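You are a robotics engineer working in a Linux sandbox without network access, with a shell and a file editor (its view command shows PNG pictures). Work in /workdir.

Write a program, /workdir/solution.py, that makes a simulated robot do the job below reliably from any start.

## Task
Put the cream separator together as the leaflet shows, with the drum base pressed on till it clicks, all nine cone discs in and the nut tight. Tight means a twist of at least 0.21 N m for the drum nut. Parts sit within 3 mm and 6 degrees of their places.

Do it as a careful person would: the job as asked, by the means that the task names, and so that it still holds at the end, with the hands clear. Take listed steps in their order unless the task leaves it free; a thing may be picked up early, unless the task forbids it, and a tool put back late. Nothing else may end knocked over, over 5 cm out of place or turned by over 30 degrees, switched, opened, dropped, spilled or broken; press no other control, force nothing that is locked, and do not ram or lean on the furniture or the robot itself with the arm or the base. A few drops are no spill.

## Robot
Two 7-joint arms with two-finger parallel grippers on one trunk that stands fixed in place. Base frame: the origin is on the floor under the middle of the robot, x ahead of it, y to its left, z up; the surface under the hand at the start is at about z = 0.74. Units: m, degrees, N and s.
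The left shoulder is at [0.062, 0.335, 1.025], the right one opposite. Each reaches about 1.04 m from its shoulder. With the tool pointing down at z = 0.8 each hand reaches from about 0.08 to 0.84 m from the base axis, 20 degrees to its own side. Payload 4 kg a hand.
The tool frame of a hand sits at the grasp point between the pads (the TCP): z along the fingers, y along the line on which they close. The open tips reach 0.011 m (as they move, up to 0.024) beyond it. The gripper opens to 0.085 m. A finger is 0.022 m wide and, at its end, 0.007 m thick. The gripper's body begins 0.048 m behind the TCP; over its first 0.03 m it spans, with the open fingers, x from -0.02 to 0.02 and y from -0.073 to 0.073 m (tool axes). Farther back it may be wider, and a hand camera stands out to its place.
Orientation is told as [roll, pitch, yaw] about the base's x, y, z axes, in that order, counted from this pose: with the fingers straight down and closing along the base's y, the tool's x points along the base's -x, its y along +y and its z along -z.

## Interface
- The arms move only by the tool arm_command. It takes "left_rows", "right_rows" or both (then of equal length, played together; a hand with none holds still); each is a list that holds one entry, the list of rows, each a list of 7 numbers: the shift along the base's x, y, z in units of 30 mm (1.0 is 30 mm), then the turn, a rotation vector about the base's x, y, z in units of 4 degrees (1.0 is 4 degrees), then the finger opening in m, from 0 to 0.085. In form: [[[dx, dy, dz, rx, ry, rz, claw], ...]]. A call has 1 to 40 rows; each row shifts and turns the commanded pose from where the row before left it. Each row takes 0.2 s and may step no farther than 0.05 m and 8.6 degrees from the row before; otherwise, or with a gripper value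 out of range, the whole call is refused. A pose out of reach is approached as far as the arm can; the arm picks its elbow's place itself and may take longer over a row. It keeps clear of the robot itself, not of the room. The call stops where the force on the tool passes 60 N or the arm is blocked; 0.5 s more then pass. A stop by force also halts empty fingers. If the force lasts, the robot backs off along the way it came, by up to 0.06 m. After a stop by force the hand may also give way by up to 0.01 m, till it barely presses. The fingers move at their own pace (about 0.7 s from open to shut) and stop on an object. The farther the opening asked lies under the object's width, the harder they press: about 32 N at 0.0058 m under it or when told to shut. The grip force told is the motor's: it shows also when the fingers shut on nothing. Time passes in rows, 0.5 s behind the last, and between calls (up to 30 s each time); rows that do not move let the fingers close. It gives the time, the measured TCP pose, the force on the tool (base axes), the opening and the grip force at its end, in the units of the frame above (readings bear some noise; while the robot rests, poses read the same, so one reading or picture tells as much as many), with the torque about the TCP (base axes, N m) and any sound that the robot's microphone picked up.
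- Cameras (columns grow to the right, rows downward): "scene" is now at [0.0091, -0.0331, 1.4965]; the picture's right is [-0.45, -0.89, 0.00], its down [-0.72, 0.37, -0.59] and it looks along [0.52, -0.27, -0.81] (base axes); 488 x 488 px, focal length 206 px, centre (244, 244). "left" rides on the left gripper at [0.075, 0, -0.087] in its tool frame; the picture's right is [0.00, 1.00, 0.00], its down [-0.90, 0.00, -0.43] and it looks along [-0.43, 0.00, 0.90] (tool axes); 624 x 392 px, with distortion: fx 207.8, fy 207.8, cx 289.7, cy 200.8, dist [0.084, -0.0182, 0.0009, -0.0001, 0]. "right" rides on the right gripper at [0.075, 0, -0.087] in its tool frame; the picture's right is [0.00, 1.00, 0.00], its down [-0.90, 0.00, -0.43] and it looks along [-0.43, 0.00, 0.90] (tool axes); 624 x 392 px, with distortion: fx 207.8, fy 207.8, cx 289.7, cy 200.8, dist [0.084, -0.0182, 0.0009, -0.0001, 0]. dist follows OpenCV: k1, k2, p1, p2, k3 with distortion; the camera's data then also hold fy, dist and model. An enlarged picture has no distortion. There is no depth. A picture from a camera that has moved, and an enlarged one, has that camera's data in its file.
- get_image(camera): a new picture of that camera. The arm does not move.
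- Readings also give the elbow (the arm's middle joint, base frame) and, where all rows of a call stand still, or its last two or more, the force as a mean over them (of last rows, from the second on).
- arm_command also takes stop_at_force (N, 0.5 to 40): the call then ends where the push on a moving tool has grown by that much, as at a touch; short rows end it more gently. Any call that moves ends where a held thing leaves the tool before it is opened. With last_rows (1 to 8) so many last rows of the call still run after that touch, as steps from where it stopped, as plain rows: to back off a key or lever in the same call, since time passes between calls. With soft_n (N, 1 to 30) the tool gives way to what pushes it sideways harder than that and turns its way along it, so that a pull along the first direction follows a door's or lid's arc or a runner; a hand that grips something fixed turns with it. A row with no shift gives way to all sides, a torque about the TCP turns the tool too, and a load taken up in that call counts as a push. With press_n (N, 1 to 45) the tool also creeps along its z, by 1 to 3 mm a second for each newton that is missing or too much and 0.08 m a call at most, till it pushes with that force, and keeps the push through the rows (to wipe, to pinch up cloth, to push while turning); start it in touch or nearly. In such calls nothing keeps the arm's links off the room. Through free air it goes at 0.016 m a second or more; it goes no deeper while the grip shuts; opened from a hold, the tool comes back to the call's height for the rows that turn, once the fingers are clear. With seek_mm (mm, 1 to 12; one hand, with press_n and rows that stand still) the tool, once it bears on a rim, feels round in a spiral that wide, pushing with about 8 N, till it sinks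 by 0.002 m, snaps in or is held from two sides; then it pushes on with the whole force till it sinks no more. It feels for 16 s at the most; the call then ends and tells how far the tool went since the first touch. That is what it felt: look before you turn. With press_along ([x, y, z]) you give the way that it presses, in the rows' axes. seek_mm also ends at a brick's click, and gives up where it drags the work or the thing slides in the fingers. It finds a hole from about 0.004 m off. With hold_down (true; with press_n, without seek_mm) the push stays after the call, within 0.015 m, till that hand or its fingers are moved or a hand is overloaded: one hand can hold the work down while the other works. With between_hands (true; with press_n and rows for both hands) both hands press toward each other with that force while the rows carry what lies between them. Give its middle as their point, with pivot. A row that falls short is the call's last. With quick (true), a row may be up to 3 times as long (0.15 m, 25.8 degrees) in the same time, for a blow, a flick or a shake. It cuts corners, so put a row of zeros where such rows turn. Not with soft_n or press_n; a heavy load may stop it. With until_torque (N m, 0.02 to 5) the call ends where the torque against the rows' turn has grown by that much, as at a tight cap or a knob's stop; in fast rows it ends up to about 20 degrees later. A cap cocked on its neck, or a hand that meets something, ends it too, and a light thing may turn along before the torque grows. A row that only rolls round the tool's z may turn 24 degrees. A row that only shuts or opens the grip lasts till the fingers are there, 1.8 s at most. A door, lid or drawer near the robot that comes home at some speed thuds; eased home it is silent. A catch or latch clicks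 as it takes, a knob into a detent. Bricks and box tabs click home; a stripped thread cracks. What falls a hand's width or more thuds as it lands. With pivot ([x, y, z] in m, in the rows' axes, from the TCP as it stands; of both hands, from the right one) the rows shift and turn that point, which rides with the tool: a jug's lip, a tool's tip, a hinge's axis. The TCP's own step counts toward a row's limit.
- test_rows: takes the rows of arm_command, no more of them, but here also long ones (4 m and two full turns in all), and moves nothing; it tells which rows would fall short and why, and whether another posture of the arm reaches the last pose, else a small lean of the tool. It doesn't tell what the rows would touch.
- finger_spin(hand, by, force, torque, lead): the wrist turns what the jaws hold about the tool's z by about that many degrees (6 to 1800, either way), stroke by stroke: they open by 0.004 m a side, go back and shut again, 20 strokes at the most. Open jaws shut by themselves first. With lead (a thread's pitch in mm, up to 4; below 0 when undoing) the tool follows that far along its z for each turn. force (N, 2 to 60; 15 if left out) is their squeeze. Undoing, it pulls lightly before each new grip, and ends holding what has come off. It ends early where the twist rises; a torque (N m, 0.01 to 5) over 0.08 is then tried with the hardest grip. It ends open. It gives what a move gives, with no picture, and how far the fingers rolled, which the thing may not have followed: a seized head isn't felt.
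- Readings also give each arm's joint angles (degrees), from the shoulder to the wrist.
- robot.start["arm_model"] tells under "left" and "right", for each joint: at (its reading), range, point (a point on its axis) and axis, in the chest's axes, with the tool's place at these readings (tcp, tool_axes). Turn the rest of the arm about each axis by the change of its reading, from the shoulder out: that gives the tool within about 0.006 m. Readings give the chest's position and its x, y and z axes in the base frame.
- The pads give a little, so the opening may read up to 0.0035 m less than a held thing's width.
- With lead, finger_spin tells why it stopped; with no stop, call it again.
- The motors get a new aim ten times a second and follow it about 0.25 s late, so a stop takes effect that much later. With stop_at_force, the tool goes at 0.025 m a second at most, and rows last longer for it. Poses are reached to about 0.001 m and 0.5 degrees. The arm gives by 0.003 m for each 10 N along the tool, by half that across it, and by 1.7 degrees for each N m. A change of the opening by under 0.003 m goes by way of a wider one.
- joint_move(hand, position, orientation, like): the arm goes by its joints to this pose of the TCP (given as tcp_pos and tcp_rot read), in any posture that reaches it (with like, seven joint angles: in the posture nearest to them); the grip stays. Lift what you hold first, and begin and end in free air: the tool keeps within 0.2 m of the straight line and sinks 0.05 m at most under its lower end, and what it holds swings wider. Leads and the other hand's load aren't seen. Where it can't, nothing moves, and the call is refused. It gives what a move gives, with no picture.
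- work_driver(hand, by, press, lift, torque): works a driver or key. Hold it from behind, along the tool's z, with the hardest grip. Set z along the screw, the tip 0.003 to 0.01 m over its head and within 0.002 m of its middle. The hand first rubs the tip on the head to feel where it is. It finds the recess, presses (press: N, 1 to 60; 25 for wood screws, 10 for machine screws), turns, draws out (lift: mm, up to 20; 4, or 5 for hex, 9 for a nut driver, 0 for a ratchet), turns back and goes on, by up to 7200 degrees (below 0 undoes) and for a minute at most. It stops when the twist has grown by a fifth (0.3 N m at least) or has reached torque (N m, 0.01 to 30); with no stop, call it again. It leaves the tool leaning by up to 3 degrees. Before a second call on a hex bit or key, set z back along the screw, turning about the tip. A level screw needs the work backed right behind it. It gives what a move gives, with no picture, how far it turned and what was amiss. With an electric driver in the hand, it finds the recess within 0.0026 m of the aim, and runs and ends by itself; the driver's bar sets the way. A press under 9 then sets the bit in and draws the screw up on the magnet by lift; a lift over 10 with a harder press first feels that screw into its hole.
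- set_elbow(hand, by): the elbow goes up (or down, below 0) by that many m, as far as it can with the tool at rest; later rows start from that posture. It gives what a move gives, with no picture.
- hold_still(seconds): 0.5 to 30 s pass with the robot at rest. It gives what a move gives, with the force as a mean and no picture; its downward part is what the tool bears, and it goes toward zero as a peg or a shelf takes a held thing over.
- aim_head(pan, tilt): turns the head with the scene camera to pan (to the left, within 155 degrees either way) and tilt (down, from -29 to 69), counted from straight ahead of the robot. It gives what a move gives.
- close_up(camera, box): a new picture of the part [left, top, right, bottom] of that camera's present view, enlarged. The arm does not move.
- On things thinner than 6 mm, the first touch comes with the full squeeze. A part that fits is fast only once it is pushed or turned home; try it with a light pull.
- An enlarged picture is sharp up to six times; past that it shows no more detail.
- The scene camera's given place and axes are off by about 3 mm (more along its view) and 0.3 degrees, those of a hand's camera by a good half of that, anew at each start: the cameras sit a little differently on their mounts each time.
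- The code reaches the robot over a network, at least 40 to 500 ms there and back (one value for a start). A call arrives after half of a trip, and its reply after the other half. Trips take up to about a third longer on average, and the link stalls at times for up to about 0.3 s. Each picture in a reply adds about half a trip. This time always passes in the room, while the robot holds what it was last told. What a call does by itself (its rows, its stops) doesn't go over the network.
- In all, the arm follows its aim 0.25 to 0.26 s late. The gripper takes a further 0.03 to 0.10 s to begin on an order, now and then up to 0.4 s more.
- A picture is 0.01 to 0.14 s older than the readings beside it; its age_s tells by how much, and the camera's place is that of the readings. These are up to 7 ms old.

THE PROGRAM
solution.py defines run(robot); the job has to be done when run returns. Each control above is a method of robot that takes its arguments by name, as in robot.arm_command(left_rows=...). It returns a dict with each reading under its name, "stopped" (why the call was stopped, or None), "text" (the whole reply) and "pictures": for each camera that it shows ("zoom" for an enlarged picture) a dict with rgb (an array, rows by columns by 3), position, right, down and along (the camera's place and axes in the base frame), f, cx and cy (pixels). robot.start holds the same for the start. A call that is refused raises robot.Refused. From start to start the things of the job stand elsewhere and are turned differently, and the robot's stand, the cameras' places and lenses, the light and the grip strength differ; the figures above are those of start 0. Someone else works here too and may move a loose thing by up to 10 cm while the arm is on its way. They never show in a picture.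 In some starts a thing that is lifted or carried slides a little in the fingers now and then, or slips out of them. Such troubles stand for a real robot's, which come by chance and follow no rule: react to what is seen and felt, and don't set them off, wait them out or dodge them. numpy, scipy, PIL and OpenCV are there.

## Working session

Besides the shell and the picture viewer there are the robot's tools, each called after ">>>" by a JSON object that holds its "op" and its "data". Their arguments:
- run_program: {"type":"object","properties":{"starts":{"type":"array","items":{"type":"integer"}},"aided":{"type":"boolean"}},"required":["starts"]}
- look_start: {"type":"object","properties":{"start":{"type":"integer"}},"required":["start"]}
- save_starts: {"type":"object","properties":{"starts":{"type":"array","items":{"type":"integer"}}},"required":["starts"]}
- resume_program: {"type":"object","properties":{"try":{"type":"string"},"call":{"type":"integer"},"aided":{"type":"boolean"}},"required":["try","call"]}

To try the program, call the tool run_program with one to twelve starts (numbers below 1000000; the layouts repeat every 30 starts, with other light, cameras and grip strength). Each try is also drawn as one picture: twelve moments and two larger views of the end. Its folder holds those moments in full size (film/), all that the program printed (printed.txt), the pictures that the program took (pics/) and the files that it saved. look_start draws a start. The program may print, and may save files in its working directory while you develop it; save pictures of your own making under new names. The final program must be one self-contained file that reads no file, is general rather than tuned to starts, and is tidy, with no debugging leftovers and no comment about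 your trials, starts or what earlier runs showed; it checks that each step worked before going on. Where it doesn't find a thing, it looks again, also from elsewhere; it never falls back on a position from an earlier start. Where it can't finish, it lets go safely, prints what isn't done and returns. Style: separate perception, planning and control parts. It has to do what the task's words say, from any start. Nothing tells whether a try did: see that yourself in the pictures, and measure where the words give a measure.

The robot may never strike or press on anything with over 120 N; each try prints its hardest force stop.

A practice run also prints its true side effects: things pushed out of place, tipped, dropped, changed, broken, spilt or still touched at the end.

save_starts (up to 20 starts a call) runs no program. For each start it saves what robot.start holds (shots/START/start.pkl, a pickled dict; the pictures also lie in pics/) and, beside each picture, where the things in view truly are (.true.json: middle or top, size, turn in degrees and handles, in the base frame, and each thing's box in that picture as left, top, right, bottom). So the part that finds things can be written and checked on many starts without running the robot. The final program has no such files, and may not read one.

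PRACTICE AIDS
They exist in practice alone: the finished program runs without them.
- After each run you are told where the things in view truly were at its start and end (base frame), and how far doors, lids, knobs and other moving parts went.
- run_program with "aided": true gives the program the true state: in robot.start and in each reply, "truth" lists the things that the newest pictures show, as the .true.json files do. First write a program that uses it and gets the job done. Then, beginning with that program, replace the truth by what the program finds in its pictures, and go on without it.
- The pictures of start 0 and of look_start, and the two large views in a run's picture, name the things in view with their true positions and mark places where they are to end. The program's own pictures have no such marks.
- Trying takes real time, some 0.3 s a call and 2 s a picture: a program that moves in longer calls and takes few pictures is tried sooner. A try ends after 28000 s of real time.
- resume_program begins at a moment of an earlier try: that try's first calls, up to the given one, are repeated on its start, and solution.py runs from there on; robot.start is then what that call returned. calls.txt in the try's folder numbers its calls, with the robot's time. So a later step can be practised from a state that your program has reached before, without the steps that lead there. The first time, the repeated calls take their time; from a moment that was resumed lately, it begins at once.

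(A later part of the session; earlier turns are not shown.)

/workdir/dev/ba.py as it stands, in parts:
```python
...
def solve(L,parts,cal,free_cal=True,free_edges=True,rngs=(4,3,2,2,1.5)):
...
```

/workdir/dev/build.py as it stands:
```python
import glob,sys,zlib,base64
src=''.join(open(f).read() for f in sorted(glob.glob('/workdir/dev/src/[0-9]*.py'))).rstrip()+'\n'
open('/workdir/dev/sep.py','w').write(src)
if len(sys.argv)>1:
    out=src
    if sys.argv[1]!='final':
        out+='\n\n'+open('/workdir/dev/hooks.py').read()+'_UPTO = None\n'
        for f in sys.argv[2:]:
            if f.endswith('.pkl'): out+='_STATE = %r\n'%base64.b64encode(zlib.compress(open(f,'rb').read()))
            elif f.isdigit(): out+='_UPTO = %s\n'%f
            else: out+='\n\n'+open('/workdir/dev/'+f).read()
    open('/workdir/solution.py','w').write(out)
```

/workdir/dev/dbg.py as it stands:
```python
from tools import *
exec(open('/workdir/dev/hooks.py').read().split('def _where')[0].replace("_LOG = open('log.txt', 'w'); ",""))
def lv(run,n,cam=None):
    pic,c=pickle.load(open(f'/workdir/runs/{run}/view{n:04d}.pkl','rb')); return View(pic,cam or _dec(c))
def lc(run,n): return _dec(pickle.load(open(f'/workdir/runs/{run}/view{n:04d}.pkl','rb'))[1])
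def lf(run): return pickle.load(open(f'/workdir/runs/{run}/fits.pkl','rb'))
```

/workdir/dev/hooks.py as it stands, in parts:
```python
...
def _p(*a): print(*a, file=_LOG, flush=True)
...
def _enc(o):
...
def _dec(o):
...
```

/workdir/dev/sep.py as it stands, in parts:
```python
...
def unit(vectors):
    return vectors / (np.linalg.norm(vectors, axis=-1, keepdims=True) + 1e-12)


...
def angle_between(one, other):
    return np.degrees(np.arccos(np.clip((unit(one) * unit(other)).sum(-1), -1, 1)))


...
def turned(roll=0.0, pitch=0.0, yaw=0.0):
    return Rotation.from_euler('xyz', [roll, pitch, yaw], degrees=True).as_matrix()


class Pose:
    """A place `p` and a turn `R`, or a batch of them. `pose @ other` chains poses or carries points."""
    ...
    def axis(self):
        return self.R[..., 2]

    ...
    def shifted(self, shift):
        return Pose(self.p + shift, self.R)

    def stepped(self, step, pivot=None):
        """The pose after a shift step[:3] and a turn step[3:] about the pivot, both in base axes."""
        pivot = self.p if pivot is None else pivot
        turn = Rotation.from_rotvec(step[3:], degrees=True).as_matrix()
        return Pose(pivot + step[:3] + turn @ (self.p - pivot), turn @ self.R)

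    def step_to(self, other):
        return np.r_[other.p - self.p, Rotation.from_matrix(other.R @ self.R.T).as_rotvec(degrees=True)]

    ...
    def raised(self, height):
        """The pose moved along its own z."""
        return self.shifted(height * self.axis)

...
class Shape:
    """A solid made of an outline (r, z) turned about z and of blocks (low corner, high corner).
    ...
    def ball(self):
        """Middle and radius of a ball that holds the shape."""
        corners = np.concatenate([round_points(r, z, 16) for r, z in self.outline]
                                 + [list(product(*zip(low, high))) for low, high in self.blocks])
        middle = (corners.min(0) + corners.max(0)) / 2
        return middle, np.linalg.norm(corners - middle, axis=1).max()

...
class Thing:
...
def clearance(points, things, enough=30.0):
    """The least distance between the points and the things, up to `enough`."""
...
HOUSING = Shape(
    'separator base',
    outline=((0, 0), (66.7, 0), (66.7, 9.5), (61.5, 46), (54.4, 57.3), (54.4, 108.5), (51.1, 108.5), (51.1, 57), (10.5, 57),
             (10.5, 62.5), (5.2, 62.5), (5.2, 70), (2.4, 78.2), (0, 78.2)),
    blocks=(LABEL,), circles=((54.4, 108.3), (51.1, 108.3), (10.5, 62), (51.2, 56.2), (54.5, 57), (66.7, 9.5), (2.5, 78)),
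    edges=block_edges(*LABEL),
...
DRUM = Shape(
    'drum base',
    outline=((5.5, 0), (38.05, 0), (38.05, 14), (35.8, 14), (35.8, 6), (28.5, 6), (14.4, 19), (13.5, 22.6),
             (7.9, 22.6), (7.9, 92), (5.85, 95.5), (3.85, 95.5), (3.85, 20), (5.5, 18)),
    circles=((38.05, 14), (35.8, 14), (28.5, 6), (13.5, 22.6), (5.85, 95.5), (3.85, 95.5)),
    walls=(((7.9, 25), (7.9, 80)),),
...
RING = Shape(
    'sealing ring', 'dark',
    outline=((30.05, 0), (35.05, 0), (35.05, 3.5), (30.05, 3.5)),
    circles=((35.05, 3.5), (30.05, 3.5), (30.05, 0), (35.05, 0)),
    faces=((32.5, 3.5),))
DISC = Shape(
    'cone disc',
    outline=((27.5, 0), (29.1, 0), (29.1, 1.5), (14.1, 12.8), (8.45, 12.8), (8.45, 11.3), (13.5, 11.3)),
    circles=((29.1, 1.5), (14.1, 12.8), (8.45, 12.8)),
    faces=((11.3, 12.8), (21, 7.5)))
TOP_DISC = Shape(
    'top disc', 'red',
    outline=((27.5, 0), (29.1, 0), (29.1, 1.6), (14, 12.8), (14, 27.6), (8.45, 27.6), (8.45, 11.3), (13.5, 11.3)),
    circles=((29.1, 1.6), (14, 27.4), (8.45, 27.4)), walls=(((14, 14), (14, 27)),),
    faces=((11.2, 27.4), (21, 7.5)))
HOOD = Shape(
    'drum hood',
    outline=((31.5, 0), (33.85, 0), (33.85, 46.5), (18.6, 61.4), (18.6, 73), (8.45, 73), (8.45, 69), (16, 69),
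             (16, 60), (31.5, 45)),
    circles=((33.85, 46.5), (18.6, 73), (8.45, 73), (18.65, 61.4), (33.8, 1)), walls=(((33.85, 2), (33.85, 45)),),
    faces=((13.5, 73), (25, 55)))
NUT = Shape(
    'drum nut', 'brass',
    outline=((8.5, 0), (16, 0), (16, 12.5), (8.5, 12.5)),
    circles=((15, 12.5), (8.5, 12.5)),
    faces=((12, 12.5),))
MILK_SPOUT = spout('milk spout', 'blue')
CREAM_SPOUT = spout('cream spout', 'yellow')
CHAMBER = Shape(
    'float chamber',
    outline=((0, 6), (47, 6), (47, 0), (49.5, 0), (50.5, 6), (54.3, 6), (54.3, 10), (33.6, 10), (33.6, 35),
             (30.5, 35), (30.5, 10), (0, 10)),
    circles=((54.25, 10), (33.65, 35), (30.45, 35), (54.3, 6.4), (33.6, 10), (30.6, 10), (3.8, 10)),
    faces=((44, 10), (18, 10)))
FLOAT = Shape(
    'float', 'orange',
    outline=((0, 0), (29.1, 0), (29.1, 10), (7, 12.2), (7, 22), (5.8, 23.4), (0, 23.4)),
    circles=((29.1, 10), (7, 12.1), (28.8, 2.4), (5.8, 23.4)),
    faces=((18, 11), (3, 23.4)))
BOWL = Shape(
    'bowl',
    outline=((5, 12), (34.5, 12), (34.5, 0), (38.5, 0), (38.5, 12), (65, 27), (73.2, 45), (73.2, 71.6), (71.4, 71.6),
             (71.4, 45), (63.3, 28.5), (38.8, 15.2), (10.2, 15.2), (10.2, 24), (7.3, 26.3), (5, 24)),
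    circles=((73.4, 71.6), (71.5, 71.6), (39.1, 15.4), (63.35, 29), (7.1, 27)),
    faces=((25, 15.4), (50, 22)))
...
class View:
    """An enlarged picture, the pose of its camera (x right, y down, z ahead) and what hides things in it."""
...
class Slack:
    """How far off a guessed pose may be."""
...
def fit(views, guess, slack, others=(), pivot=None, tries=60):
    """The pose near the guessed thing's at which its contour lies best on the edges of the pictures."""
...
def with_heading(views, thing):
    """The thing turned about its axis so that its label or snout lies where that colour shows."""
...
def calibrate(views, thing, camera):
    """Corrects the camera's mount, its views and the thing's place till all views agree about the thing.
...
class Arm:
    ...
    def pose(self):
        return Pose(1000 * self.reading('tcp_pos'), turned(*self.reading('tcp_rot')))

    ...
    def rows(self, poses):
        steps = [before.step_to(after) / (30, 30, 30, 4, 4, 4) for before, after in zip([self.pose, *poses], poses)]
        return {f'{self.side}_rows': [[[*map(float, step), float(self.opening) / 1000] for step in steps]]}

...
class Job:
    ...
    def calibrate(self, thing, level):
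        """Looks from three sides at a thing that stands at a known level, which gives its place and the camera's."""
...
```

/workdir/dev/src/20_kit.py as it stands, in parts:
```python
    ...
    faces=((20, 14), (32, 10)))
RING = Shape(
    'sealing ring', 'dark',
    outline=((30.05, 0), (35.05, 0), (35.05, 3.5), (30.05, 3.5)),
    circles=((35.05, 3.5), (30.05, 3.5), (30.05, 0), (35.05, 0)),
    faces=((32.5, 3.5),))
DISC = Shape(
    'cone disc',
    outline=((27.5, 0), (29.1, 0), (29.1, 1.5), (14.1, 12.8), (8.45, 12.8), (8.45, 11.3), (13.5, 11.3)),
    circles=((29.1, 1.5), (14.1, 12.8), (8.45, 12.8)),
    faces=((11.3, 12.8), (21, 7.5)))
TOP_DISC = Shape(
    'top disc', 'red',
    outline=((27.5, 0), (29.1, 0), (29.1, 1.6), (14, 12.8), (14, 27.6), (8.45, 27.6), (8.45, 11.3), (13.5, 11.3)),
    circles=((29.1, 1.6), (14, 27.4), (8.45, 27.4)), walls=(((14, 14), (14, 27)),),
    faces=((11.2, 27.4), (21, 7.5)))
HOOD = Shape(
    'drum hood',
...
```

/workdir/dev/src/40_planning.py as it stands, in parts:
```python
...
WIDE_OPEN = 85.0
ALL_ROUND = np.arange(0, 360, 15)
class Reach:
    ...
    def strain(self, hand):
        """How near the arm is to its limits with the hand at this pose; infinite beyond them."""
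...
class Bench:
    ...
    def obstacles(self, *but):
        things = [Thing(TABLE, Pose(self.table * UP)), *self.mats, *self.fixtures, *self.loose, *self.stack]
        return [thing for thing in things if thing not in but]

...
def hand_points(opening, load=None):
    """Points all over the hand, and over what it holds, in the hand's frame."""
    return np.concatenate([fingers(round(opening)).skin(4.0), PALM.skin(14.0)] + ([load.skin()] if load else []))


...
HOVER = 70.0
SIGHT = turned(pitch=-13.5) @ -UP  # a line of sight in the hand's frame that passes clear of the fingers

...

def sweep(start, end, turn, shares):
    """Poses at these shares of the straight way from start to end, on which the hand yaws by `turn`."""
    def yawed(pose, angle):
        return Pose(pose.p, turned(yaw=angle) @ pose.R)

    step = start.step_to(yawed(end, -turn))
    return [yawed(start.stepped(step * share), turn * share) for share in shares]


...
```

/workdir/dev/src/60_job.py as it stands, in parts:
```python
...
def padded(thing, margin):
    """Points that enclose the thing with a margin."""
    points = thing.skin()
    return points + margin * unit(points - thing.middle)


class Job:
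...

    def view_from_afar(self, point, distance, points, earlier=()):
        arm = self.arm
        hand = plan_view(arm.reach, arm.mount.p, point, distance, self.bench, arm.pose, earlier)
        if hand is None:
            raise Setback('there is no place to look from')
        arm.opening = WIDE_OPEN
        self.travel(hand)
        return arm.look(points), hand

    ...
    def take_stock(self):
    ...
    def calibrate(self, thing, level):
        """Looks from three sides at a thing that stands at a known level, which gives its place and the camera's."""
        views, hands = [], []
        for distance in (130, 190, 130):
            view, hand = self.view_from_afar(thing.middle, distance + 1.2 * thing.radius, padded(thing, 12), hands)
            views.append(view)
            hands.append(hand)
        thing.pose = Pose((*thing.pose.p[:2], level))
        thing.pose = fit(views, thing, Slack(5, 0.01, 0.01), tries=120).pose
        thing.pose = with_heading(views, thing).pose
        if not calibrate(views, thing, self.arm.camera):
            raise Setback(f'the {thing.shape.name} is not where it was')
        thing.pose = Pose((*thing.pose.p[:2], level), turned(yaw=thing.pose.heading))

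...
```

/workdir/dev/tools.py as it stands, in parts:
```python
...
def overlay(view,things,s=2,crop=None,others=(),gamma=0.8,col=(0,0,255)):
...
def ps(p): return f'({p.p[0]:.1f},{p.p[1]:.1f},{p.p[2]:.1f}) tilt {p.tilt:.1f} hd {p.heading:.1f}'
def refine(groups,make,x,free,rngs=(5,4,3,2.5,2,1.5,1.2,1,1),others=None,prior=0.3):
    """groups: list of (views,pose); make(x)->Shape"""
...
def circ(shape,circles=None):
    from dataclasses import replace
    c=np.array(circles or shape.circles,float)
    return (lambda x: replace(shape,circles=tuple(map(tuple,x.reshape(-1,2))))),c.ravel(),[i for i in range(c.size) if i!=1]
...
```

```bash
cd /workdir/dev; cat >> dbg.py <<'E'
def show(run,sel,out,crop=420,cols=4):
    ims=[]
    for f in lf(run):
        if f['views'][0] in sel and len(f['views'])==1:
            v=lv(run,f['views'][0]); v.camera=_dec(f['cams'][0]); v.hiders=_dec(f['hiders'][0]); g=_dec(f['guess']); g.pose=_dec(f['pose'])
            im=overlay(v,[g],crop=crop,others=_dec(f['others'])); cv2.putText(im,f"{f['views'][0]} {g.shape.name}",(4,16),0,.5,(0,255,255),1); ims.append(im)
    while len(ims)%cols: ims.append(ims[0]*0)
    cv2.imwrite(out,np.vstack([np.hstack(ims[i:i+cols]) for i in range(0,len(ims),cols)]))
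E
cat > t.py <<'E'
from dbg import *
show('009_start0',[50,69,71,87],'../v/a.png',crop=500,cols=2)
E
python3 t.py; grep -E "^(left|right) \[|fit calibrate" ../runs/009_start0/log.txt | cut -c1-200 | tail -14
```

```text
   fit calibrate [15] separator base (489.5,-280.2,740.6 t0.0 h-175.1) step [ 0.1 -0.3  0.6  0.   0.1 -0.3] m0.94 s0.54
   fit calibrate [17] separator base (489.7,-279.9,739.9 t0.3 h-174.9) step [ 0.3  0.1 -0.1 -0.1 -0.2 -0. ] m0.91 s0.64
   fit calibrate [20, 22, 25] cone disc (449.5,126.2,765.2 t0.0 h-0.0) step [-1.4  1.  -0.  -0.   0.  -0. ] m0.56 s1.00
   fit calibrate [20] cone disc (449.4,124.9,766.5 t0.2 h0.0) step [-0.1 -1.2  1.3  0.  -0.2  0. ] m0.97 s1.00
   fit calibrate [22] cone disc (449.5,126.6,765.8 t0.2 h0.0) step [0.1 0.4 0.6 0.1 0.1 0. ] m1.00 s1.00
   fit calibrate [25] cone disc (448.3,125.8,766.3 t0.3 h-0.0) step [-1.2 -0.4  1.1 -0.3  0.  -0. ] m0.97 s1.00
   fit calibrate [20] cone disc (449.3,125.6,765.3 t0.1 h30.6) step [ 0.  -0.   0.1  0.1  0.   0. ] m0.98 s1.00
   fit calibrate [22] cone disc (449.3,125.5,765.0 t0.1 h30.6) step [-0.  -0.1 -0.2 -0.1  0.  -0. ] m1.00 s1.00
   fit calibrate [25] cone disc (449.2,125.6,765.3 t0.2 h30.6) step [-0.  -0.   0.1 -0.1 -0.1 -0. ] m0.96 s1.00
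   fit calibrate [20] cone disc (449.3,125.6,765.3 t0.1 h41.1) step [-0.  -0.   0.   0.1  0.   0. ] m0.97 s1.00
   fit calibrate [22] cone disc (449.3,125.5,765.0 t0.1 h41.1) step [-0.  -0.1 -0.2 -0.1 -0.  -0. ] m1.00 s1.00
   fit calibrate [25] cone disc (449.3,125.6,765.3 t0.1 h41.1) step [-0.  -0.   0.  -0.1 -0.1 -0. ] m0.97 s1.00
right [-0.88, 1.46, 1.59, 0.07, -0.1, 0.14]
left [-0.81, -0.64, 1.24, -0.23, 0.12, 0.08]
```

View /workdir/v/a.png

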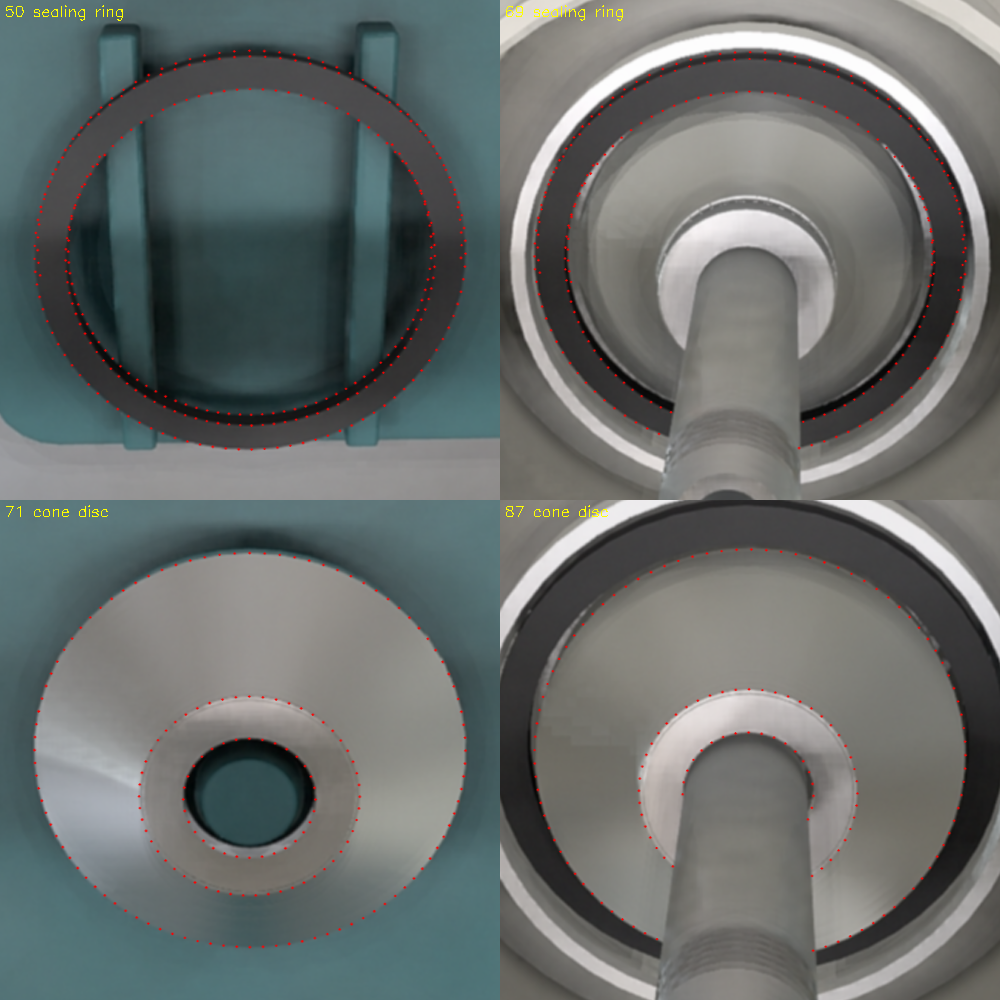

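```bash
cd /workdir/dev; cat > t.py <<'E'
from dbg import *
np.set_printoptions(precision=1)
r='009_start0'
cams={'right':lc(r,71),'left':lc(r,25)}
cams['left'].mount_error=np.array([-0.81, -0.64, 1.24, -0.23, 0.12, 0.08])
for n in (2,5,7,13,15,17,20,22,25,28,50,71,89):
    pic,_=pickle.load(open(f'/workdir/runs/{r}/view{n:04d}.pkl','rb')); v=View(pic,cams[pic['hand']]); o=[]
    for sh,p in [(DISC,(x,y,763)) for x in (449,535,620) for y in (125,37,-51)]+[(RING,(364,125,755)),(HOOD,(332,-49,748)),(TOP_DISC,(620,-139,763))]:
        f=fit([v],Thing(sh,Pose(p)),Slack(2,5,1))
        if f.seen>0.8 and f.match>0.8: o.append(f'{sh.name[:4]}{f.pose.p}')
    print(n,pic['hand'],round(pic['f']),pic.get('age_s'),v.camera.p.round(),*o)
E
python3 t.py; python3 -c "
import json
for t in json.load(open('/workdir/shots/0/pics/000_scene.true.json'))['things']: print(t['name'],t['size'],t['foot_top_z'])" | sort | uniq
```

```text
2 left 358 0.035 [ 501.  155. 1245.] cone[449.3 125.8 763.4] cone[449.1  37.6 763.9] cone[535.  125.5 762.6] cone[534.7  37.4 764. ] cone[620.6 125.3 763.5] cone[620.4  37.  763.6] seal[364.5 126.1 757.7]
5 right 358 0.046 [ 530.   33. 1236.] cone[450.  124.1 759.7] cone[450.   35.8 759.3] cone[450.2 -52.4 759.8] cone[535.7 124.  760.1] cone[535.7  35.8 760.1] cone[535.7 -52.2 761. ] cone[621.2 123.9 760.7] cone[621.2  35.8 760.4] cone[621.2 -52.2 761. ] seal[364.8 123.8 753. ] drum[335.2 -49.  747.9] top [ 621.1 -140.1  761.1]
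7 right 358 0.034 [ 529. -260. 1248.] top [ 621.1 -139.7  760.4]
13 right 493 0.045 [ 493. -225. 1024.]
15 right 572 0.044 [ 591. -377. 1060.] cone[534.3 -50.3 762.3]
17 right 455 0.016 [ 417. -358. 1006.] cone[451.3 -49.4 761.8]
20 left 748 0.035 [480.  99. 925.] cone[449.3 125.7 765.2]
22 left 1064 0.028 [450. 234. 964.] cone[449.2 125.5 764.9]
25 left 800 0.042 [375. 103. 911.] cone[449.3 125.6 765.3]
28 right 805 0.024 [ 384. -121.  998.]
50 right 738 0.034 [440. 128. 925.] seal[363.4 124.5 753.1]
71 right 863 0.021 [524. -52. 931.] cone[448.6 -51.2 761.2]
89 right 863 0.032 [611. -50. 933.] cone[533.8 -51.  761.2]
cone disc [0.058, 0.058, 0.013] [0.765, 0.778]
cream spout [0.111, 0.158, 0.032] [0.748, 0.78]
drum hood [0.069, 0.069, 0.073] [0.748, 0.821]
float chamber [0.111, 0.111, 0.036] [0.738, 0.792]
milk spout [0.111, 0.158, 0.032] [0.748, 0.78]
sealing ring [0.07, 0.07, 0.004] [0.757, 0.76]
separator base [0.134, 0.136, 0.109] [0.74, 0.849]
top disc [0.058, 0.058, 0.028] [0.765, 0.792]
```

```bash
cd /workdir/dev; cat > t.py <<'E'
from dbg import *
np.set_printoptions(precision=1)
r='009_start0'
from dataclasses import replace
for n in (48,56,69,77,87):
    v=lv(r,n); o=[]
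    for c in ([(38.05,14),(35.8,14)],[(5.85,95.5),(3.85,95.5)],[(13.5,22.6)]):
        f=fit([v],Thing(replace(DRUM,circles=tuple(c),walls=()),Pose((489.3,-280,801))),Slack(1.5,4,.1)); o.append(f'{c[0]} {f.pose.p} m{f.match:.2f}')
    print(n,round(v.focal),v.camera.p,*o)
for n,p in ((71,(448.6,-51.2,763)),(87,(489,-280,812)),(20,(449,125,764))):
    v=lv(r,n); o=[]
    for c in DISC.circles:
        f=fit([v],Thing(replace(DISC,circles=(c,)),Pose(p)),Slack(1.5,4,.1)); o.append(f'{c} {f.pose.p} m{f.match:.2f}')
    print(n,round(v.focal),v.camera.p,*o)
E
python3 t.py; for s in 0 1 2 3; do python3 -c "
import json
print([ (t['name'][:6],t['size']) for t in json.load(open('/workdir/shots/$s/pics/000_scene.true.json'))['things']][:3])"; done; cat ../runs/009_start0/pics/*_zoom.json | tail -c 700
```

```text
48 733 [ 535.  -221.5 1018.8] (38.05, 14) [ 489.2 -279.8  800.6] m0.98 (5.85, 95.5) [ 489.4 -279.4  801.3] m1.00 (13.5, 22.6) [ 489.1 -279.8  800.4] m1.00
56 496 [ 561.7 -271.  1018.8] (38.05, 14) [ 489.4 -280.1  800.4] m0.84 (5.85, 95.5) [ 489.3 -280.   800.3] m0.97 (13.5, 22.6) [ 489.4 -280.   800.3] m0.75
69 957 [ 562.7 -278.1 1030. ] (38.05, 14) [ 489.5 -279.8  800.5] m1.00 (5.85, 95.5) [ 489.8 -279.8  801.1] m0.91 (13.5, 22.6) [ 489.6 -279.8  800.7] m1.00
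77 544 [ 563.5 -271.5 1019.1] (38.05, 14) [ 489.4 -280.1  800.7] m0.78 (5.85, 95.5) [ 488.5 -279.4  804.4] m0.25 (13.5, 22.6) [ 489.8 -279.9  801.7] m1.00
87 1098 [ 562.3 -275.6 1027. ] (38.05, 14) [ 489.5 -280.   800.6] m0.99 (5.85, 95.5) [ 489.3 -280.   801. ] m0.00 (13.5, 22.6) [ 491.1 -280.3  808.3] m0.95
71 863 [524.1 -51.9 931.5] (29.1, 1.5) [448.6 -51.2 761.2] m1.00 (14.1, 12.8) [448.4 -51.2 760.8] m0.92 (8.45, 12.8) [448.9 -51.2 761.8] m0.94
87 1098 [ 562.3 -275.6 1027. ] (29.1, 1.5) [ 488.7 -280.4  811. ] m0.92 (14.1, 12.8) [ 488.1 -280.4  809.8] m0.74 (8.45, 12.8) [ 488.  -280.4  809.2] m0.66
20 748 [479.1  98.9 926.8] (29.1, 1.5) [449.4 125.  766.5] m1.00 (14.1, 12.8) [449.3 125.  766.1] m0.94 (8.45, 12.8) [449.3 124.9 766.5] m0.88
[('separa', [0.134, 0.136, 0.109]), ('sealin', [0.07, 0.07, 0.004]), ('cone d', [0.058, 0.058, 0.013])]
[('separa', [0.134, 0.136, 0.109]), ('sealin', [0.07, 0.07, 0.004]), ('cone d', [0.058, 0.058, 0.013])]
[('separa', [0.134, 0.136, 0.109]), ('sealin', [0.07, 0.07, 0.004]), ('cone d', [0.058, 0.058, 0.013])]
[('separa', [0.134, 0.136, 0.109]), ('sealin', [0.07, 0.07, 0.004]), ('cone d', [0.058, 0.058, 0.013])]
], "along": [-0.434, -0.0296, -0.9004], "f": 1082.4, "cx": 305.1, "cy": 330.0, "age_s": 0.038}{"position": [0.6975, -0.051, 0.9336], "right": [-0.0031, -1.0, 0.0034], "down": [-0.9049, 0.0042, 0.4256], "along": [-0.4256, -0.0017, -0.9049], "f": 872.0, "cx": 312.7, "cy": 249.3, "age_s": 0.026}{"position": [0.5628, -0.2697, 1.0213], "right": [0.097, -0.9953, 0.0076], "down": [-0.8982, -0.0842, 0.4315], "along": [-0.4288, -0.0487, -0.9021], "f": 533.6, "cx": 313.5, "cy": 175.2, "age_s": 0.043}{"position": [0.5639, -0.2738, 1.0282], "right": [0.0967, -0.9952, -0.0147], "down": [-0.9001, -0.0938, 0.4254], "along": [-0.4247, -0.0279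, -0.9049], "f": 1068.8, "cx": 303.0, "cy": 320.5, "age_s": 0.045}
```

```bash
cd /workdir/dev; cat > t.py <<'E'
from dbg import *
np.set_printoptions(precision=1)
r='009_start0'
from dataclasses import replace
for n in (13,35,48,56,69,77,87):
    v=lv(r,n); o=[]
    for c in ([(54.4,108.3),(51.1,108.3)],):
        f=fit([v],Thing(replace(HOUSING,circles=tuple(c),edges=()),Pose((489.3,-280,738))),Slack(1.5,4,.1)); o.append(f'{c[0]} {f.pose.p} m{f.match:.2f} s{f.seen:.2f}')
    print(n,round(v.focal),v.camera.p,*o)
E
python3 t.py; grep -E "fit (check|mount)" ../runs/009_start0/log.txt | cut -c1-150 | tail -9
```

```text
13 493 [ 493.6 -223.1 1025.1] (54.4, 108.3) [ 490.4 -278.2  740.8] m0.98 s1.00
35 441 [ 537.6 -222.1 1046.3] (54.4, 108.3) [ 489.7 -279.4  741.3] m0.61 s1.00
48 733 [ 535.  -221.5 1018.8] (54.4, 108.3) [ 489.1 -279.7  739.9] m0.92 s0.85
56 496 [ 561.7 -271.  1018.8] (54.4, 108.3) [ 489.3 -280.1  739.7] m0.92 s0.87
69 957 [ 562.7 -278.1 1030. ] (54.4, 108.3) [ 489.4 -279.8  740.2] m0.86 s0.63
77 544 [ 563.5 -271.5 1019.1] (54.4, 108.3) [ 489.4 -280.1  739.9] m0.79 s0.90
87 1098 [ 562.3 -275.6 1027. ] (54.4, 108.3) [ 489.4 -279.8  740.1] m0.85 s0.44
   fit mount [87] cone disc (488.6,-280.4,811.0 t0.4 h5.2) step [-0.6 -0.7  2.3 -0.1 -0.3  0. ] m0.98 s0.81
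   fit check_from_above [89] cone disc (533.8,-51.0,761.2 t0.1 h0.0) step [-3.4 -0.2 -0.  -0.8  0.   0. ] m0.97 s1.00
   fit check_load [96] cone disc (487.9,-281.1,917.0 t1.1 h5.5) step [-0.  -0.6  0.3 -0.9  0.1  0. ] m0.86 s1.00
   fit check_load [96] drum base (489.5,-280.0,800.6 t0.1 h5.3) step [ 0.3 -0.3 -0.   0.  -0.   0. ] m0.87 s0.56
   fit mount [109] cone disc (487.9,-280.3,814.2 t0.2 h5.2) step [-1.3 -0.6  1.5 -0.  -0.2 -0. ] m0.95 s0.77
   fit check_from_above [111] cone disc (619.4,-51.1,761.0 t0.1 h-0.0) step [-3.5 -0.2  0.6  0.1  0.4 -0. ] m0.98 s1.00
   fit check_load [121] cone disc (487.0,-278.0,917.9 t1.4 h5.3) step [-0.  -1.   0.2 -0.9  0.1  0. ] m0.89 s0.97
   fit check_load [121] drum base (489.5,-280.1,800.6 t0.0 h5.3) step [ 0.3 -0.4 -0.1  0.  -0.   0. ] m0.93 s0.52
   fit mount [130] cone disc (488.2,-279.7,818.1 t0.1 h5.2) step [-1.   0.   1.4 -0.1  0.  -0. ] m0.97 s0.80
```

```bash
cd /workdir/dev; python3 - <<'E'
p='src/20_kit.py'; s=open(p).read()
a=s.index('RING = Shape('); b=s.index('HOOD = Shape(')
s=s[:a]+'''RING = Shape(
    'sealing ring', 'dark',
    outline=((29.35, 0), (34.25, 0), (34.25, 3.4), (29.35, 3.4)),
    circles=((34.25, 3.4), (29.35, 3.4), (29.35, 0), (34.25, 0)),
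    faces=((31.8, 3.4),))
DISC = Shape(
    'cone disc',
    outline=((27, 0), (28.45, 0), (28.45, 1.5), (13.75, 12.5), (8.3, 12.5), (8.3, 11), (13.2, 11)),
    circles=((28.45, 1.5), (13.75, 12.5), (8.3, 12.5)),
    faces=((11, 12.5), (20.5, 7.4)))
TOP_DISC = Shape(
    'top disc', 'red',
    outline=((27, 0), (28.45, 0), (28.45, 1.5), (13.7, 12.5), (13.7, 27), (8.3, 27), (8.3, 11), (13.2, 11)),
    circles=((28.45, 1.5), (13.7, 26.8), (8.3, 26.8)), walls=(((13.7, 14), (13.7, 26.5)),),
    faces=((11, 26.8), (20.5, 7.4)))
'''+s[b:]
open(p,'w').write(s)
E
cat > t.py <<'E'
from dbg import *
np.set_printoptions(precision=1)
r='009_start0'; ims=[]
for f in lf(r):
    g=_dec(f['guess'])
    if g.shape in (RING,DISC) and f['views'][0]>30:
        v=lv(r,f['views'][0]); v.camera=_dec(f['cams'][0]); v.hiders=_dec(f['hiders'][0])
        g.pose=_dec(f['pose']).shifted(3*unit(v.camera.p-g.pose.p))
        q=fit([v],g,Slack(2,3,4),_dec(f['others']),tries=150); print(f['views'],g.shape.name,ps(q.pose),q.pose.axis[:2]*57.3,round(q.match,2))
        if f['views'][0] in (56,77): ims.append(overlay(v,[Thing(g.shape,q.pose)],crop=600))
cv2.imwrite('../v/a.png',np.hstack(ims))
cam=lc(r,20); V=[lv(r,n,cam) for n in (20,22,25)]; th=Thing(DISC,Pose((449.3,125.5,765)))
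print(calibrate(V,th,cam),cam.mount_error,ps(th.pose))
for v in V: f=fit([v],th,Slack(2,3,2)); print('  ',ps(f.pose),round(f.match,2))
E
python3 t.py
```

```text
Traceback (most recent call last):
  File "/workdir/dev/t.py", line 5, in <module>
    g=_dec(f['guess'])
      ^^^^
NameError: name '_dec' is not defined
```

View /workdir/v/a.png

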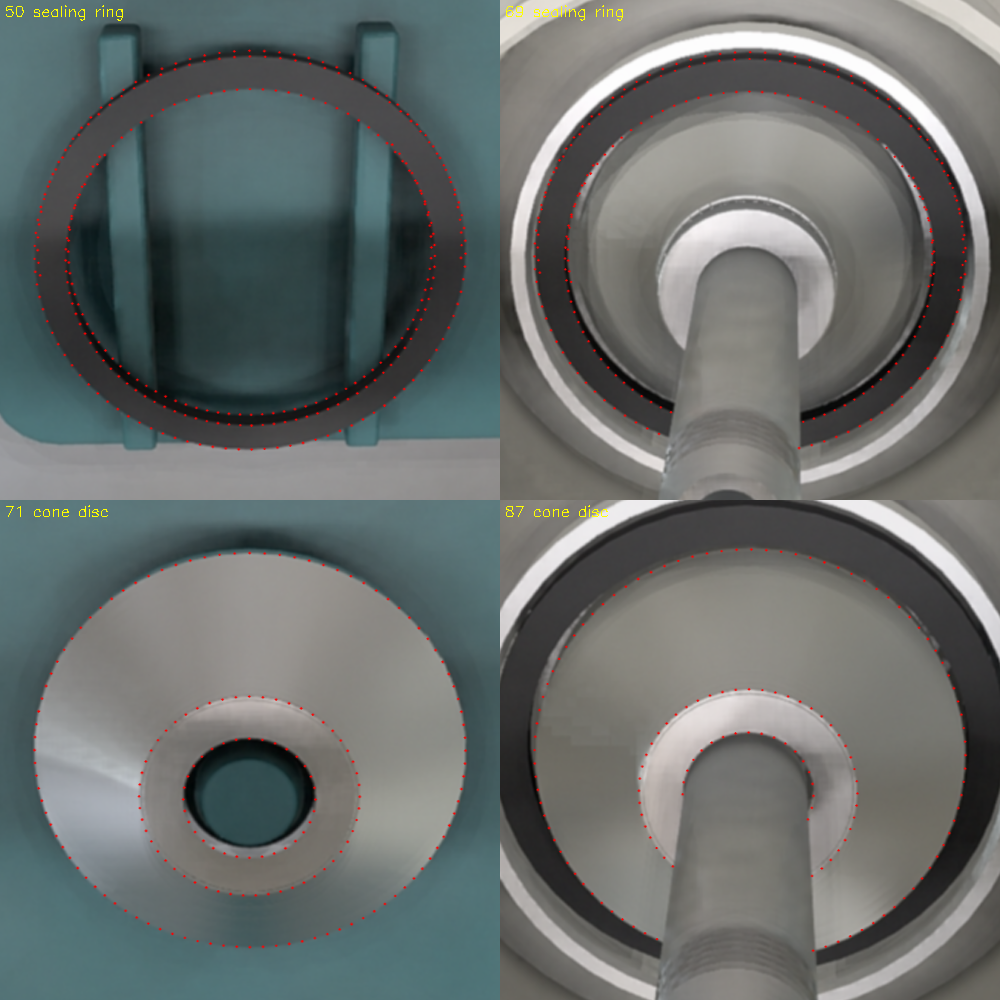

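```bash
cd /workdir/dev; echo 'dec=_dec' >> dbg.py; sed -i 's/_dec/dec/g' t.py; python3 t.py
```

```text
[50] sealing ring (365.2,124.6,757.0) tilt 0.3 hd 0.0 [-0.3  0.1] 0.94
[56] sealing ring (489.8,-279.6,921.7) tilt 3.7 hd 5.4 [0.1 3.7] 0.91
[69] sealing ring (490.7,-279.8,811.1) tilt 6.8 hd 5.2 [-6.7 -0.7] 0.92
[71] cone disc (450.3,-51.2,765.0) tilt 0.1 hd -0.0 [-0.1  0. ] 0.97
[77] cone disc (491.4,-279.8,918.2) tilt 1.8 hd 5.2 [0.  1.8] 0.84
[87] cone disc (490.3,-280.3,815.9) tilt 0.4 hd 5.2 [-0.4  0.1] 0.97
[89] cone disc (535.5,-51.0,765.1) tilt 0.1 hd 0.0 [0.1 0. ] 0.97
[96] cone disc (489.6,-280.9,919.4) tilt 1.1 hd 5.5 [0.1 1.1] 0.86
[109] cone disc (489.6,-280.2,818.9) tilt 0.2 hd 5.2 [-0.2  0.1] 0.94
[111] cone disc (621.1,-51.1,764.8) tilt 0.1 hd -0.0 [0.1 0.1] 0.98
[121] cone disc (488.6,-277.8,920.2) tilt 1.3 hd 5.3 [0.1 1.3] 0.88
[130] cone disc (489.8,-279.6,822.8) tilt 0.1 hd 5.2 [-0.   0.1] 0.97
True [-0.9 -1.5  5.2 -0.2  0.2  0. ] (449.3,125.6,765.1) tilt 0.1 hd -14.2
   (449.3,125.7,764.9) tilt 0.0 hd -14.2 0.97
   (449.3,126.0,765.8) tilt 0.1 hd -14.2 1.0
   (449.4,125.7,764.9) tilt 0.1 hd -14.2 0.96
```

```bash
cd /workdir/dev; python3 - <<'E'
p='src/40_planning.py'; s=open(p).read()
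a=s.index('SIGHT = turned'); b=s.index('def sweep(')
s=s[:a]+'''AHEAD, TO_LEFT, TO_RIGHT = unit(np.array([(24, 0, -100), (20, 70, -100), (20, -70, -100)]))  # past the fingers


def plan_view(reach, eye, point, sight, bench, hand_now, earlier=()):
    """A pose of the hand, unlike the earlier ones, at which the sight from its camera ends at the point, or None."""
    options = []
    for lean, yaw in product((-15, 0, 15, 30, 45), ALL_ROUND):
        turn = turned(pitch=lean, yaw=yaw)
        hand = Pose(point - turn @ (eye + sight), turn)
        cost = reach.strain(hand) + abs(lean) / 45 + np.linalg.norm(hand_now.step_to(hand)[3:]) / 180
        for other in earlier:
            cost += 3 * np.exp(-(np.linalg.norm(other.step_to(hand)[3:]) / 70) ** 2)
            cost += 3 * np.exp(-(angle_between(other @ eye - point, hand @ eye - point) / 22) ** 2)
        options.append((cost, hand))
    for cost, hand in sorted(options, key=lambda option: option[0]):
        if np.isfinite(cost) and clearance(hand @ hand_points(WIDE_OPEN), bench.obstacles()) > 20:
            return hand
    return None


'''+s[b:]
open(p,'w').write(s)
p='src/60_job.py'; s=open(p).read()
s=s.replace("def view_from_afar(self, point, distance, points, earlier=()):","def view_from_afar(self, point, sight, points, earlier=()):").replace("point, distance, self.bench, arm.pose","point, sight, self.bench, arm.pose")
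s=s.replace("""        for distance in (130, 190, 130):
            view, hand = self.view_from_afar(thing.middle, distance + 1.2 * thing.radius, padded(thing, 12), hands)
""","""        for sight in (TO_LEFT, AHEAD, TO_RIGHT):
            view, hand = self.view_from_afar(thing.middle, sight * (160 + thing.radius), padded(thing, 12), hands)
""")
open(p,'w').write(s)
E
cat > x3.py <<'E'
def run(robot):
    job = Job(robot); job.take_stock(); b = job.bench; arm = job.arm; out = []
    things = {}
    for t in sorted(b.stack + b.loose, key=lambda t: -np.linalg.norm(t.pose.p - (400, -300, 750))): things[t.shape] = t
    for t in sorted(things.values(), key=lambda t: t.pose.p[1]):
        hands = []; ns = []
        for s in (TO_LEFT * (150 + t.radius), TO_RIGHT * (150 + t.radius), AHEAD * (135 + t.radius), AHEAD * 330, unit(np.array([75, 0, -100])) * (170 + t.radius)):
            try:
                v, h = job.view_from_afar(t.middle, s, padded(t, 10), hands); hands.append(h); ns.append((v.n, _enc(v.hiders)))
            except Setback as e: _p(e)
        out.append((_enc(t), ns)); _pk.dump(out, open('ba.pkl', 'wb'))
E
python3 build.py dev x3.py
```

```text
(no output)
```

>>> {"op": "run_program", "data": {"starts": [0,4]}}

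```text
start 0: the program ran to its end; ended at 417 s after 133 calls; force stops 0; side effects: none; picture: runs/010_start0/film.png
truly, at the start (base frame, m): separator base middle [0.488, -0.28, 0.794], turned -85.0 degrees; sealing ring middle [0.364, 0.125, 0.759], turned -90.0 degrees; cone disc middle [0.449, 0.125, 0.771], turned -90.0 degrees; cone disc middle [0.449, 0.037, 0.771], turned -90.0 degrees; cone disc middle [0.449, -0.051, 0.771], turned -90.0 degrees; cone disc middle [0.535, 0.125, 0.771], turned -90.0 degrees; cone disc middle [0.535, 0.037, 0.771], turned -90.0 degrees; cone disc middle [0.535, -0.051, 0.771], turned -90.0 degrees; cone disc middle [0.62, 0.125, 0.771], turned -90.0 degrees; cone disc middle [0.62, 0.037, 0.771], turned -90.0 degrees; cone disc middle [0.62, -0.051, 0.771], turned -90.0 degrees; top disc middle [0.62, -0.139, 0.779], turned -90.0 degrees; drum hood middle [0.332, -0.049, 0.785], turned 63.0 degrees; milk spout middle [0.398, -0.47, 0.764], turned -5.0 degrees; cream spout middle [0.382, -0.66, 0.764], turned -5.0 degrees; float chamber middle [0.668, -0.692, 0.765], turned 74.0 degrees
truly, at the end (base frame, m): separator base middle [0.488, -0.28, 0.794], turned -85.0 degrees; sealing ring middle [0.364, 0.125, 0.759], turned -90.0 degrees; cone disc middle [0.449, 0.125, 0.771], turned -90.0 degrees; cone disc middle [0.449, 0.037, 0.771], turned -90.0 degrees; cone disc middle [0.449, -0.051, 0.771], turned -90.0 degrees; cone disc middle [0.535, 0.125, 0.771], turned -90.0 degrees; cone disc middle [0.535, 0.037, 0.771], turned -90.0 degrees; cone disc middle [0.535, -0.051, 0.771], turned -90.0 degrees; cone disc middle [0.62, 0.125, 0.771], turned -90.0 degrees; cone disc middle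 [0.62, 0.037, 0.771], turned -90.0 degrees; cone disc middle [0.62, -0.051, 0.771], turned -90.0 degrees; top disc middle [0.62, -0.139, 0.779], turned -90.0 degrees; drum hood middle [0.332, -0.049, 0.785], turned 63.0 degrees; milk spout middle [0.398, -0.47, 0.764], turned -5.0 degrees; float chamber middle [0.668, -0.692, 0.765], turned 74.0 degrees; milk float middle [0.659, -0.287, 0.752], turned 23.0 degrees

start 4: the program ran to its end; ended at 531 s after 154 calls; force stops 0; side effects: none; picture: runs/010_start4/film.png
truly, at the start (base frame, m): separator base middle [0.552, -0.232, 0.794], turned -90.0 degrees; sealing ring middle [0.414, 0.175, 0.759], turned -90.0 degrees; cone disc middle [0.499, 0.175, 0.771], turned -90.0 degrees; cone disc middle [0.499, 0.087, 0.771], turned -90.0 degrees; cone disc middle [0.499, -0.001, 0.771], turned -90.0 degrees; cone disc middle [0.585, 0.175, 0.771], turned -90.0 degrees; cone disc middle [0.585, 0.087, 0.771], turned -90.0 degrees; cone disc middle [0.585, -0.001, 0.771], turned -90.0 degrees; cone disc middle [0.67, 0.175, 0.771], turned -90.0 degrees; cone disc middle [0.67, 0.087, 0.771], turned -90.0 degrees; cone disc middle [0.67, -0.001, 0.771], turned -90.0 degrees; top disc middle [0.67, -0.089, 0.779], turned -90.0 degrees; drum hood middle [0.539, 0.296, 0.777], turned -31.0 degrees; milk spout middle [0.453, -0.425, 0.764], turned 179.0 degrees; cream spout middle [0.498, -0.597, 0.764], turned -93.0 degrees; float chamber middle [0.7, -0.619, 0.766], turned -37.0 degrees
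truly, at the end (base frame, m): separator base middle [0.552, -0.232, 0.794], turned -90.0 degrees; sealing ring middle [0.414, 0.175, 0.759], turned -90.0 degrees; cone disc middle [0.499, 0.175, 0.771], turned -90.0 degrees; cone disc middle [0.499, 0.087, 0.771], turned -90.0 degrees; cone disc middle [0.499, -0.001, 0.771], turned -90.0 degrees; cone disc middle [0.585, 0.175, 0.771], turned -90.0 degrees; cone disc middle [0.585, 0.087, 0.771], turned -90.0 degrees; cone disc middle [0.585, -0.001, 0.771], turned -90.0 degrees; cone disc middle [0.67, 0.175, 0.771], turned -90.0 degrees; cone disc middle [0.67, 0.087, 0.771], turned -90.0 degrees; cone disc middle [0.67, -0.001, 0.771], turned -90.0 degrees; top disc middle [0.67, -0.089, 0.779], turned -90.0 degrees; drum hood middle [0.539, 0.296, 0.777], turned -31.0 degrees; milk spout middle [0.453, -0.425, 0.764], turned 179.0 degrees; cream spout middle [0.498, -0.597, 0.764], turned -93.0 degrees; float chamber middle [0.7, -0.619, 0.766], turned -37.0 degrees
```

```bash
cd /workdir/dev; cat > ba2.py <<'E'
from dbg import *
np.set_printoptions(precision=2)
D=[]
for ri,r in enumerate(('010_start0','010_start4')):
    cam=lc(r,5)
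    for t,ns in pickle.load(open(f'/workdir/runs/{r}/ba.pkl','rb')):
        t=dec(t); V=[]
        for n,h in ns: v=lv(r,n,cam); v.hiders=dec(h); V.append(v)
        if len(V)<3: print('few',r,t.shape.name); continue
        t.pose=fit(V,t,Slack(4,5,3),tries=120).pose; t=with_heading(V,t)
        D.append((ri,t,V))
shapes=sorted({t.shape for _,t,_ in D},key=lambda s:s.name); ns=len(shapes); E=np.zeros((2,6))
for it,sl in enumerate((Slack(3,4,2),Slack(2,3,1),Slack(1.5,2,1))):
    n=12+ns+6*len(D); N=np.diag(np.r_[[.1,.1,.1,4,4,4]*2,np.full(ns,1e-2),np.full(6*len(D),1e-3)]); g=np.zeros(n); rows=[]
    for di,(ri,t,V) in enumerate(D):
        for v in V:
            f=fit([v],t,sl,tries=60)
            if f.match<0.6: 
                if it==2: print('poor',ri,t.shape.name,round(f.match,2))
                continue
            ax,lev=v.camera.R,f.pivot-v.camera.p; A=np.zeros((6,n)); o=6*ri
            A[:3,o:o+3]=-ax; A[3:,o+3:o+6]=-ax; A[:3,o+3:o+6]=-np.radians(np.cross(ax.T,lev).T)
            A[:3,12+shapes.index(t.shape)]=-lev/100; A[:,12+ns+6*di:18+ns+6*di]=np.eye(6)
            y=np.r_[f.pivot-t.middle,t.pose.step_to(f.pose)[3:]]
            W=np.linalg.inv(np.linalg.inv(f.weight+1e-6*np.eye(6))+np.diag([.1,.1,.1,.2,.2,.2])**2)
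            N+=A.T@W@A; g+=A.T@W@y; rows.append((di,A,y))
    x=np.linalg.solve(N,g); sd=np.sqrt(np.diag(np.linalg.inv(N))); E+=x[:12].reshape(2,6)
    for di,(ri,t,V) in enumerate(D):
        t.pose=t.pose.stepped(x[12+ns+6*di:18+ns+6*di],t.middle)
        for v in V: v.camera=v.camera@Pose().stepped(x[6*ri:6*ri+6])
print(E,sd[:6])
for k,s in enumerate(shapes):
    print(f'{s.name:15s} scale {x[12+k]:+.2f}% ±{sd[12+k]:.2f}',*[f'{ps(t.pose)} res {np.sqrt(np.mean([((A@x-y)[:3]**2).sum() for d,A,y in rows if d==di])):.2f} |' for di,(ri,t,V) in enumerate(D) if t.shape is s])
pickle.dump([(ri,t.shape.name,t.pose,V) for ri,t,V in D for v in V if not v.hiders.clear()][::1],open('/workdir/v/ba2.pkl','wb'))
E
time python3 ba2.py
```

```text
few 010_start0 drum hood
poor 1 drum nut 0.3
[[-0.95  2.25 -1.89  0.11 -0.09  0.08]
 [ 0.23 -0.02  4.44 -0.2   0.12 -0.14]] [0.07 0.08 0.09 0.02 0.02 0.01]
bowl            scale +2.09% ±0.05 (543.6,-506.3,746.7) tilt 0.0 hd 1.3 res 0.26 | (639.8,-447.1,746.3) tilt 0.2 hd -5.2 res 0.23 |
cone disc       scale +1.73% ±0.07 (449.8,-51.1,765.5) tilt 0.1 hd 4.1 res 0.25 | (499.2,-1.5,765.3) tilt 0.1 hd 9.5 res 0.27 |
cream spout     scale +1.56% ±0.05 (384.1,-636.6,748.0) tilt 0.1 hd -94.6 res 0.54 | (520.6,-599.2,747.6) tilt 0.1 hd 176.8 res 0.73 |
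drum base       scale +1.81% ±0.05 (326.7,-173.3,747.7) tilt 0.0 hd 8.1 res 0.23 | (465.9,-91.5,747.4) tilt 0.1 hd 3.5 res 0.16 |
drum hood       scale +1.78% ±0.10 (538.4,295.6,739.5) tilt 0.1 hd 1.8 res 0.24 |
drum nut        scale -0.04% ±0.09 (557.5,-119.2,747.7) tilt 0.1 hd 3.2 res 0.17 | (676.0,-212.9,739.5) tilt 0.3 hd 38.0 res 0.22 |
float           scale -0.53% ±0.05 (659.3,-287.0,740.2) tilt 0.1 hd 9.4 res 0.37 | (411.6,-205.7,739.9) tilt 0.0 hd -7.3 res 0.52 |
float chamber   scale +1.97% ±0.06 (666.2,-692.1,747.4) tilt 8.5 hd 5.1 res 0.24 | (700.0,-619.7,747.8) tilt 0.2 hd -0.8 res 0.32 |
milk spout      scale +1.59% ±0.05 (400.1,-447.3,748.0) tilt 0.1 hd -94.8 res 0.51 | (452.3,-448.8,747.6) tilt 0.2 hd 89.1 res 0.62 |
plug            scale +2.11% ±0.06 (489.4,-669.7,757.1) tilt 92.7 hd -100.0 res 1.40 | (565.1,-740.3,752.7) tilt 89.9 hd 31.5 res 2.05 |
sealing ring    scale +1.82% ±0.08 (413.7,174.3,757.0) tilt 0.0 hd 3.8 res 0.21 |
separator base  scale +1.48% ±0.05 (489.4,-280.2,739.3) tilt 0.2 hd -174.5 res 0.43 | (553.1,-232.6,739.4) tilt 0.2 hd 180.0 res 0.64 |
top disc        scale +1.79% ±0.07 (620.3,-139.1,765.6) tilt 0.1 hd 1.3 res 0.23 | (669.8,-89.4,765.3) tilt 0.1 hd 4.1 res 0.21 |
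real	0m42.736s
user	0m49.553s
sys	0m1.175s
```

```bash
cd /workdir/dev; cat > ba3.py <<'E'
from dbg import *
from dataclasses import replace
np.set_printoptions(precision=2)
D={}
for ri,n,p,V in pickle.load(open('/workdir/v/ba2.pkl','rb')): D[(n,ri)]=(V,p)
SC={'bowl':2.09,'cone disc':1.73,'cream spout':1.56,'drum base':1.81,'drum hood':1.78,'drum nut':0,'float':-.5,'float chamber':1.97,'milk spout':1.59,'sealing ring':1.82,'separator base':1.48,'top disc':1.79}
ims=[]
for sh in (HOUSING,DRUM,RING,DISC,TOP_DISC,HOOD,NUT,MILK_SPOUT,CREAM_SPOUT,CHAMBER,FLOAT,BOWL):
    k=1+SC[sh.name]/100; G=[(V,p.raised(-(k-1)*sh.ball[0][2])) for (n,ri),(V,p) in D.items() if n==sh.name]
    base=replace(sh,outline=tuple((r*k,z*k) for r,z in sh.outline),edges=(),walls=(),blocks=tuple((tuple(k*np.array(a)),tuple(k*np.array(b))) for a,b in sh.blocks))
    mk,x,free=circ(base,np.array(sh.circles)*k)
    x,P,m=refine(G,mk,x,free)
    dz=np.mean([p.p[2]-min((740,748,757,765),key=lambda l:abs(l-p.p[2])) for p in P if p.tilt<1])
    c=x.reshape(-1,2)+(0,dz); print(sh.name,f'm{m:.2f} dz{dz:.2f}',[tuple(np.round(a,2).tolist()) for a in c],[round(p.p[2],2) for p in P])
E
python3 ba3.py
```

```text
Traceback (most recent call last):
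  File "/workdir/dev/ba3.py", line 11, in <module>
    mk,x,free=circ(base,np.array(sh.circles)*k)
              ~~~~^^^^^^^^^^^^^^^^^^^^^^^^^^^^^
  File "/workdir/dev/tools.py", line 44, in circ
    c=np.array(circles or shape.circles,float)
               ^^^^^^^^^^^^^^^^^^^^^^^^
ValueError: The truth value of an array with more than one element is ambiguous. Use a.any() or a.all()
```

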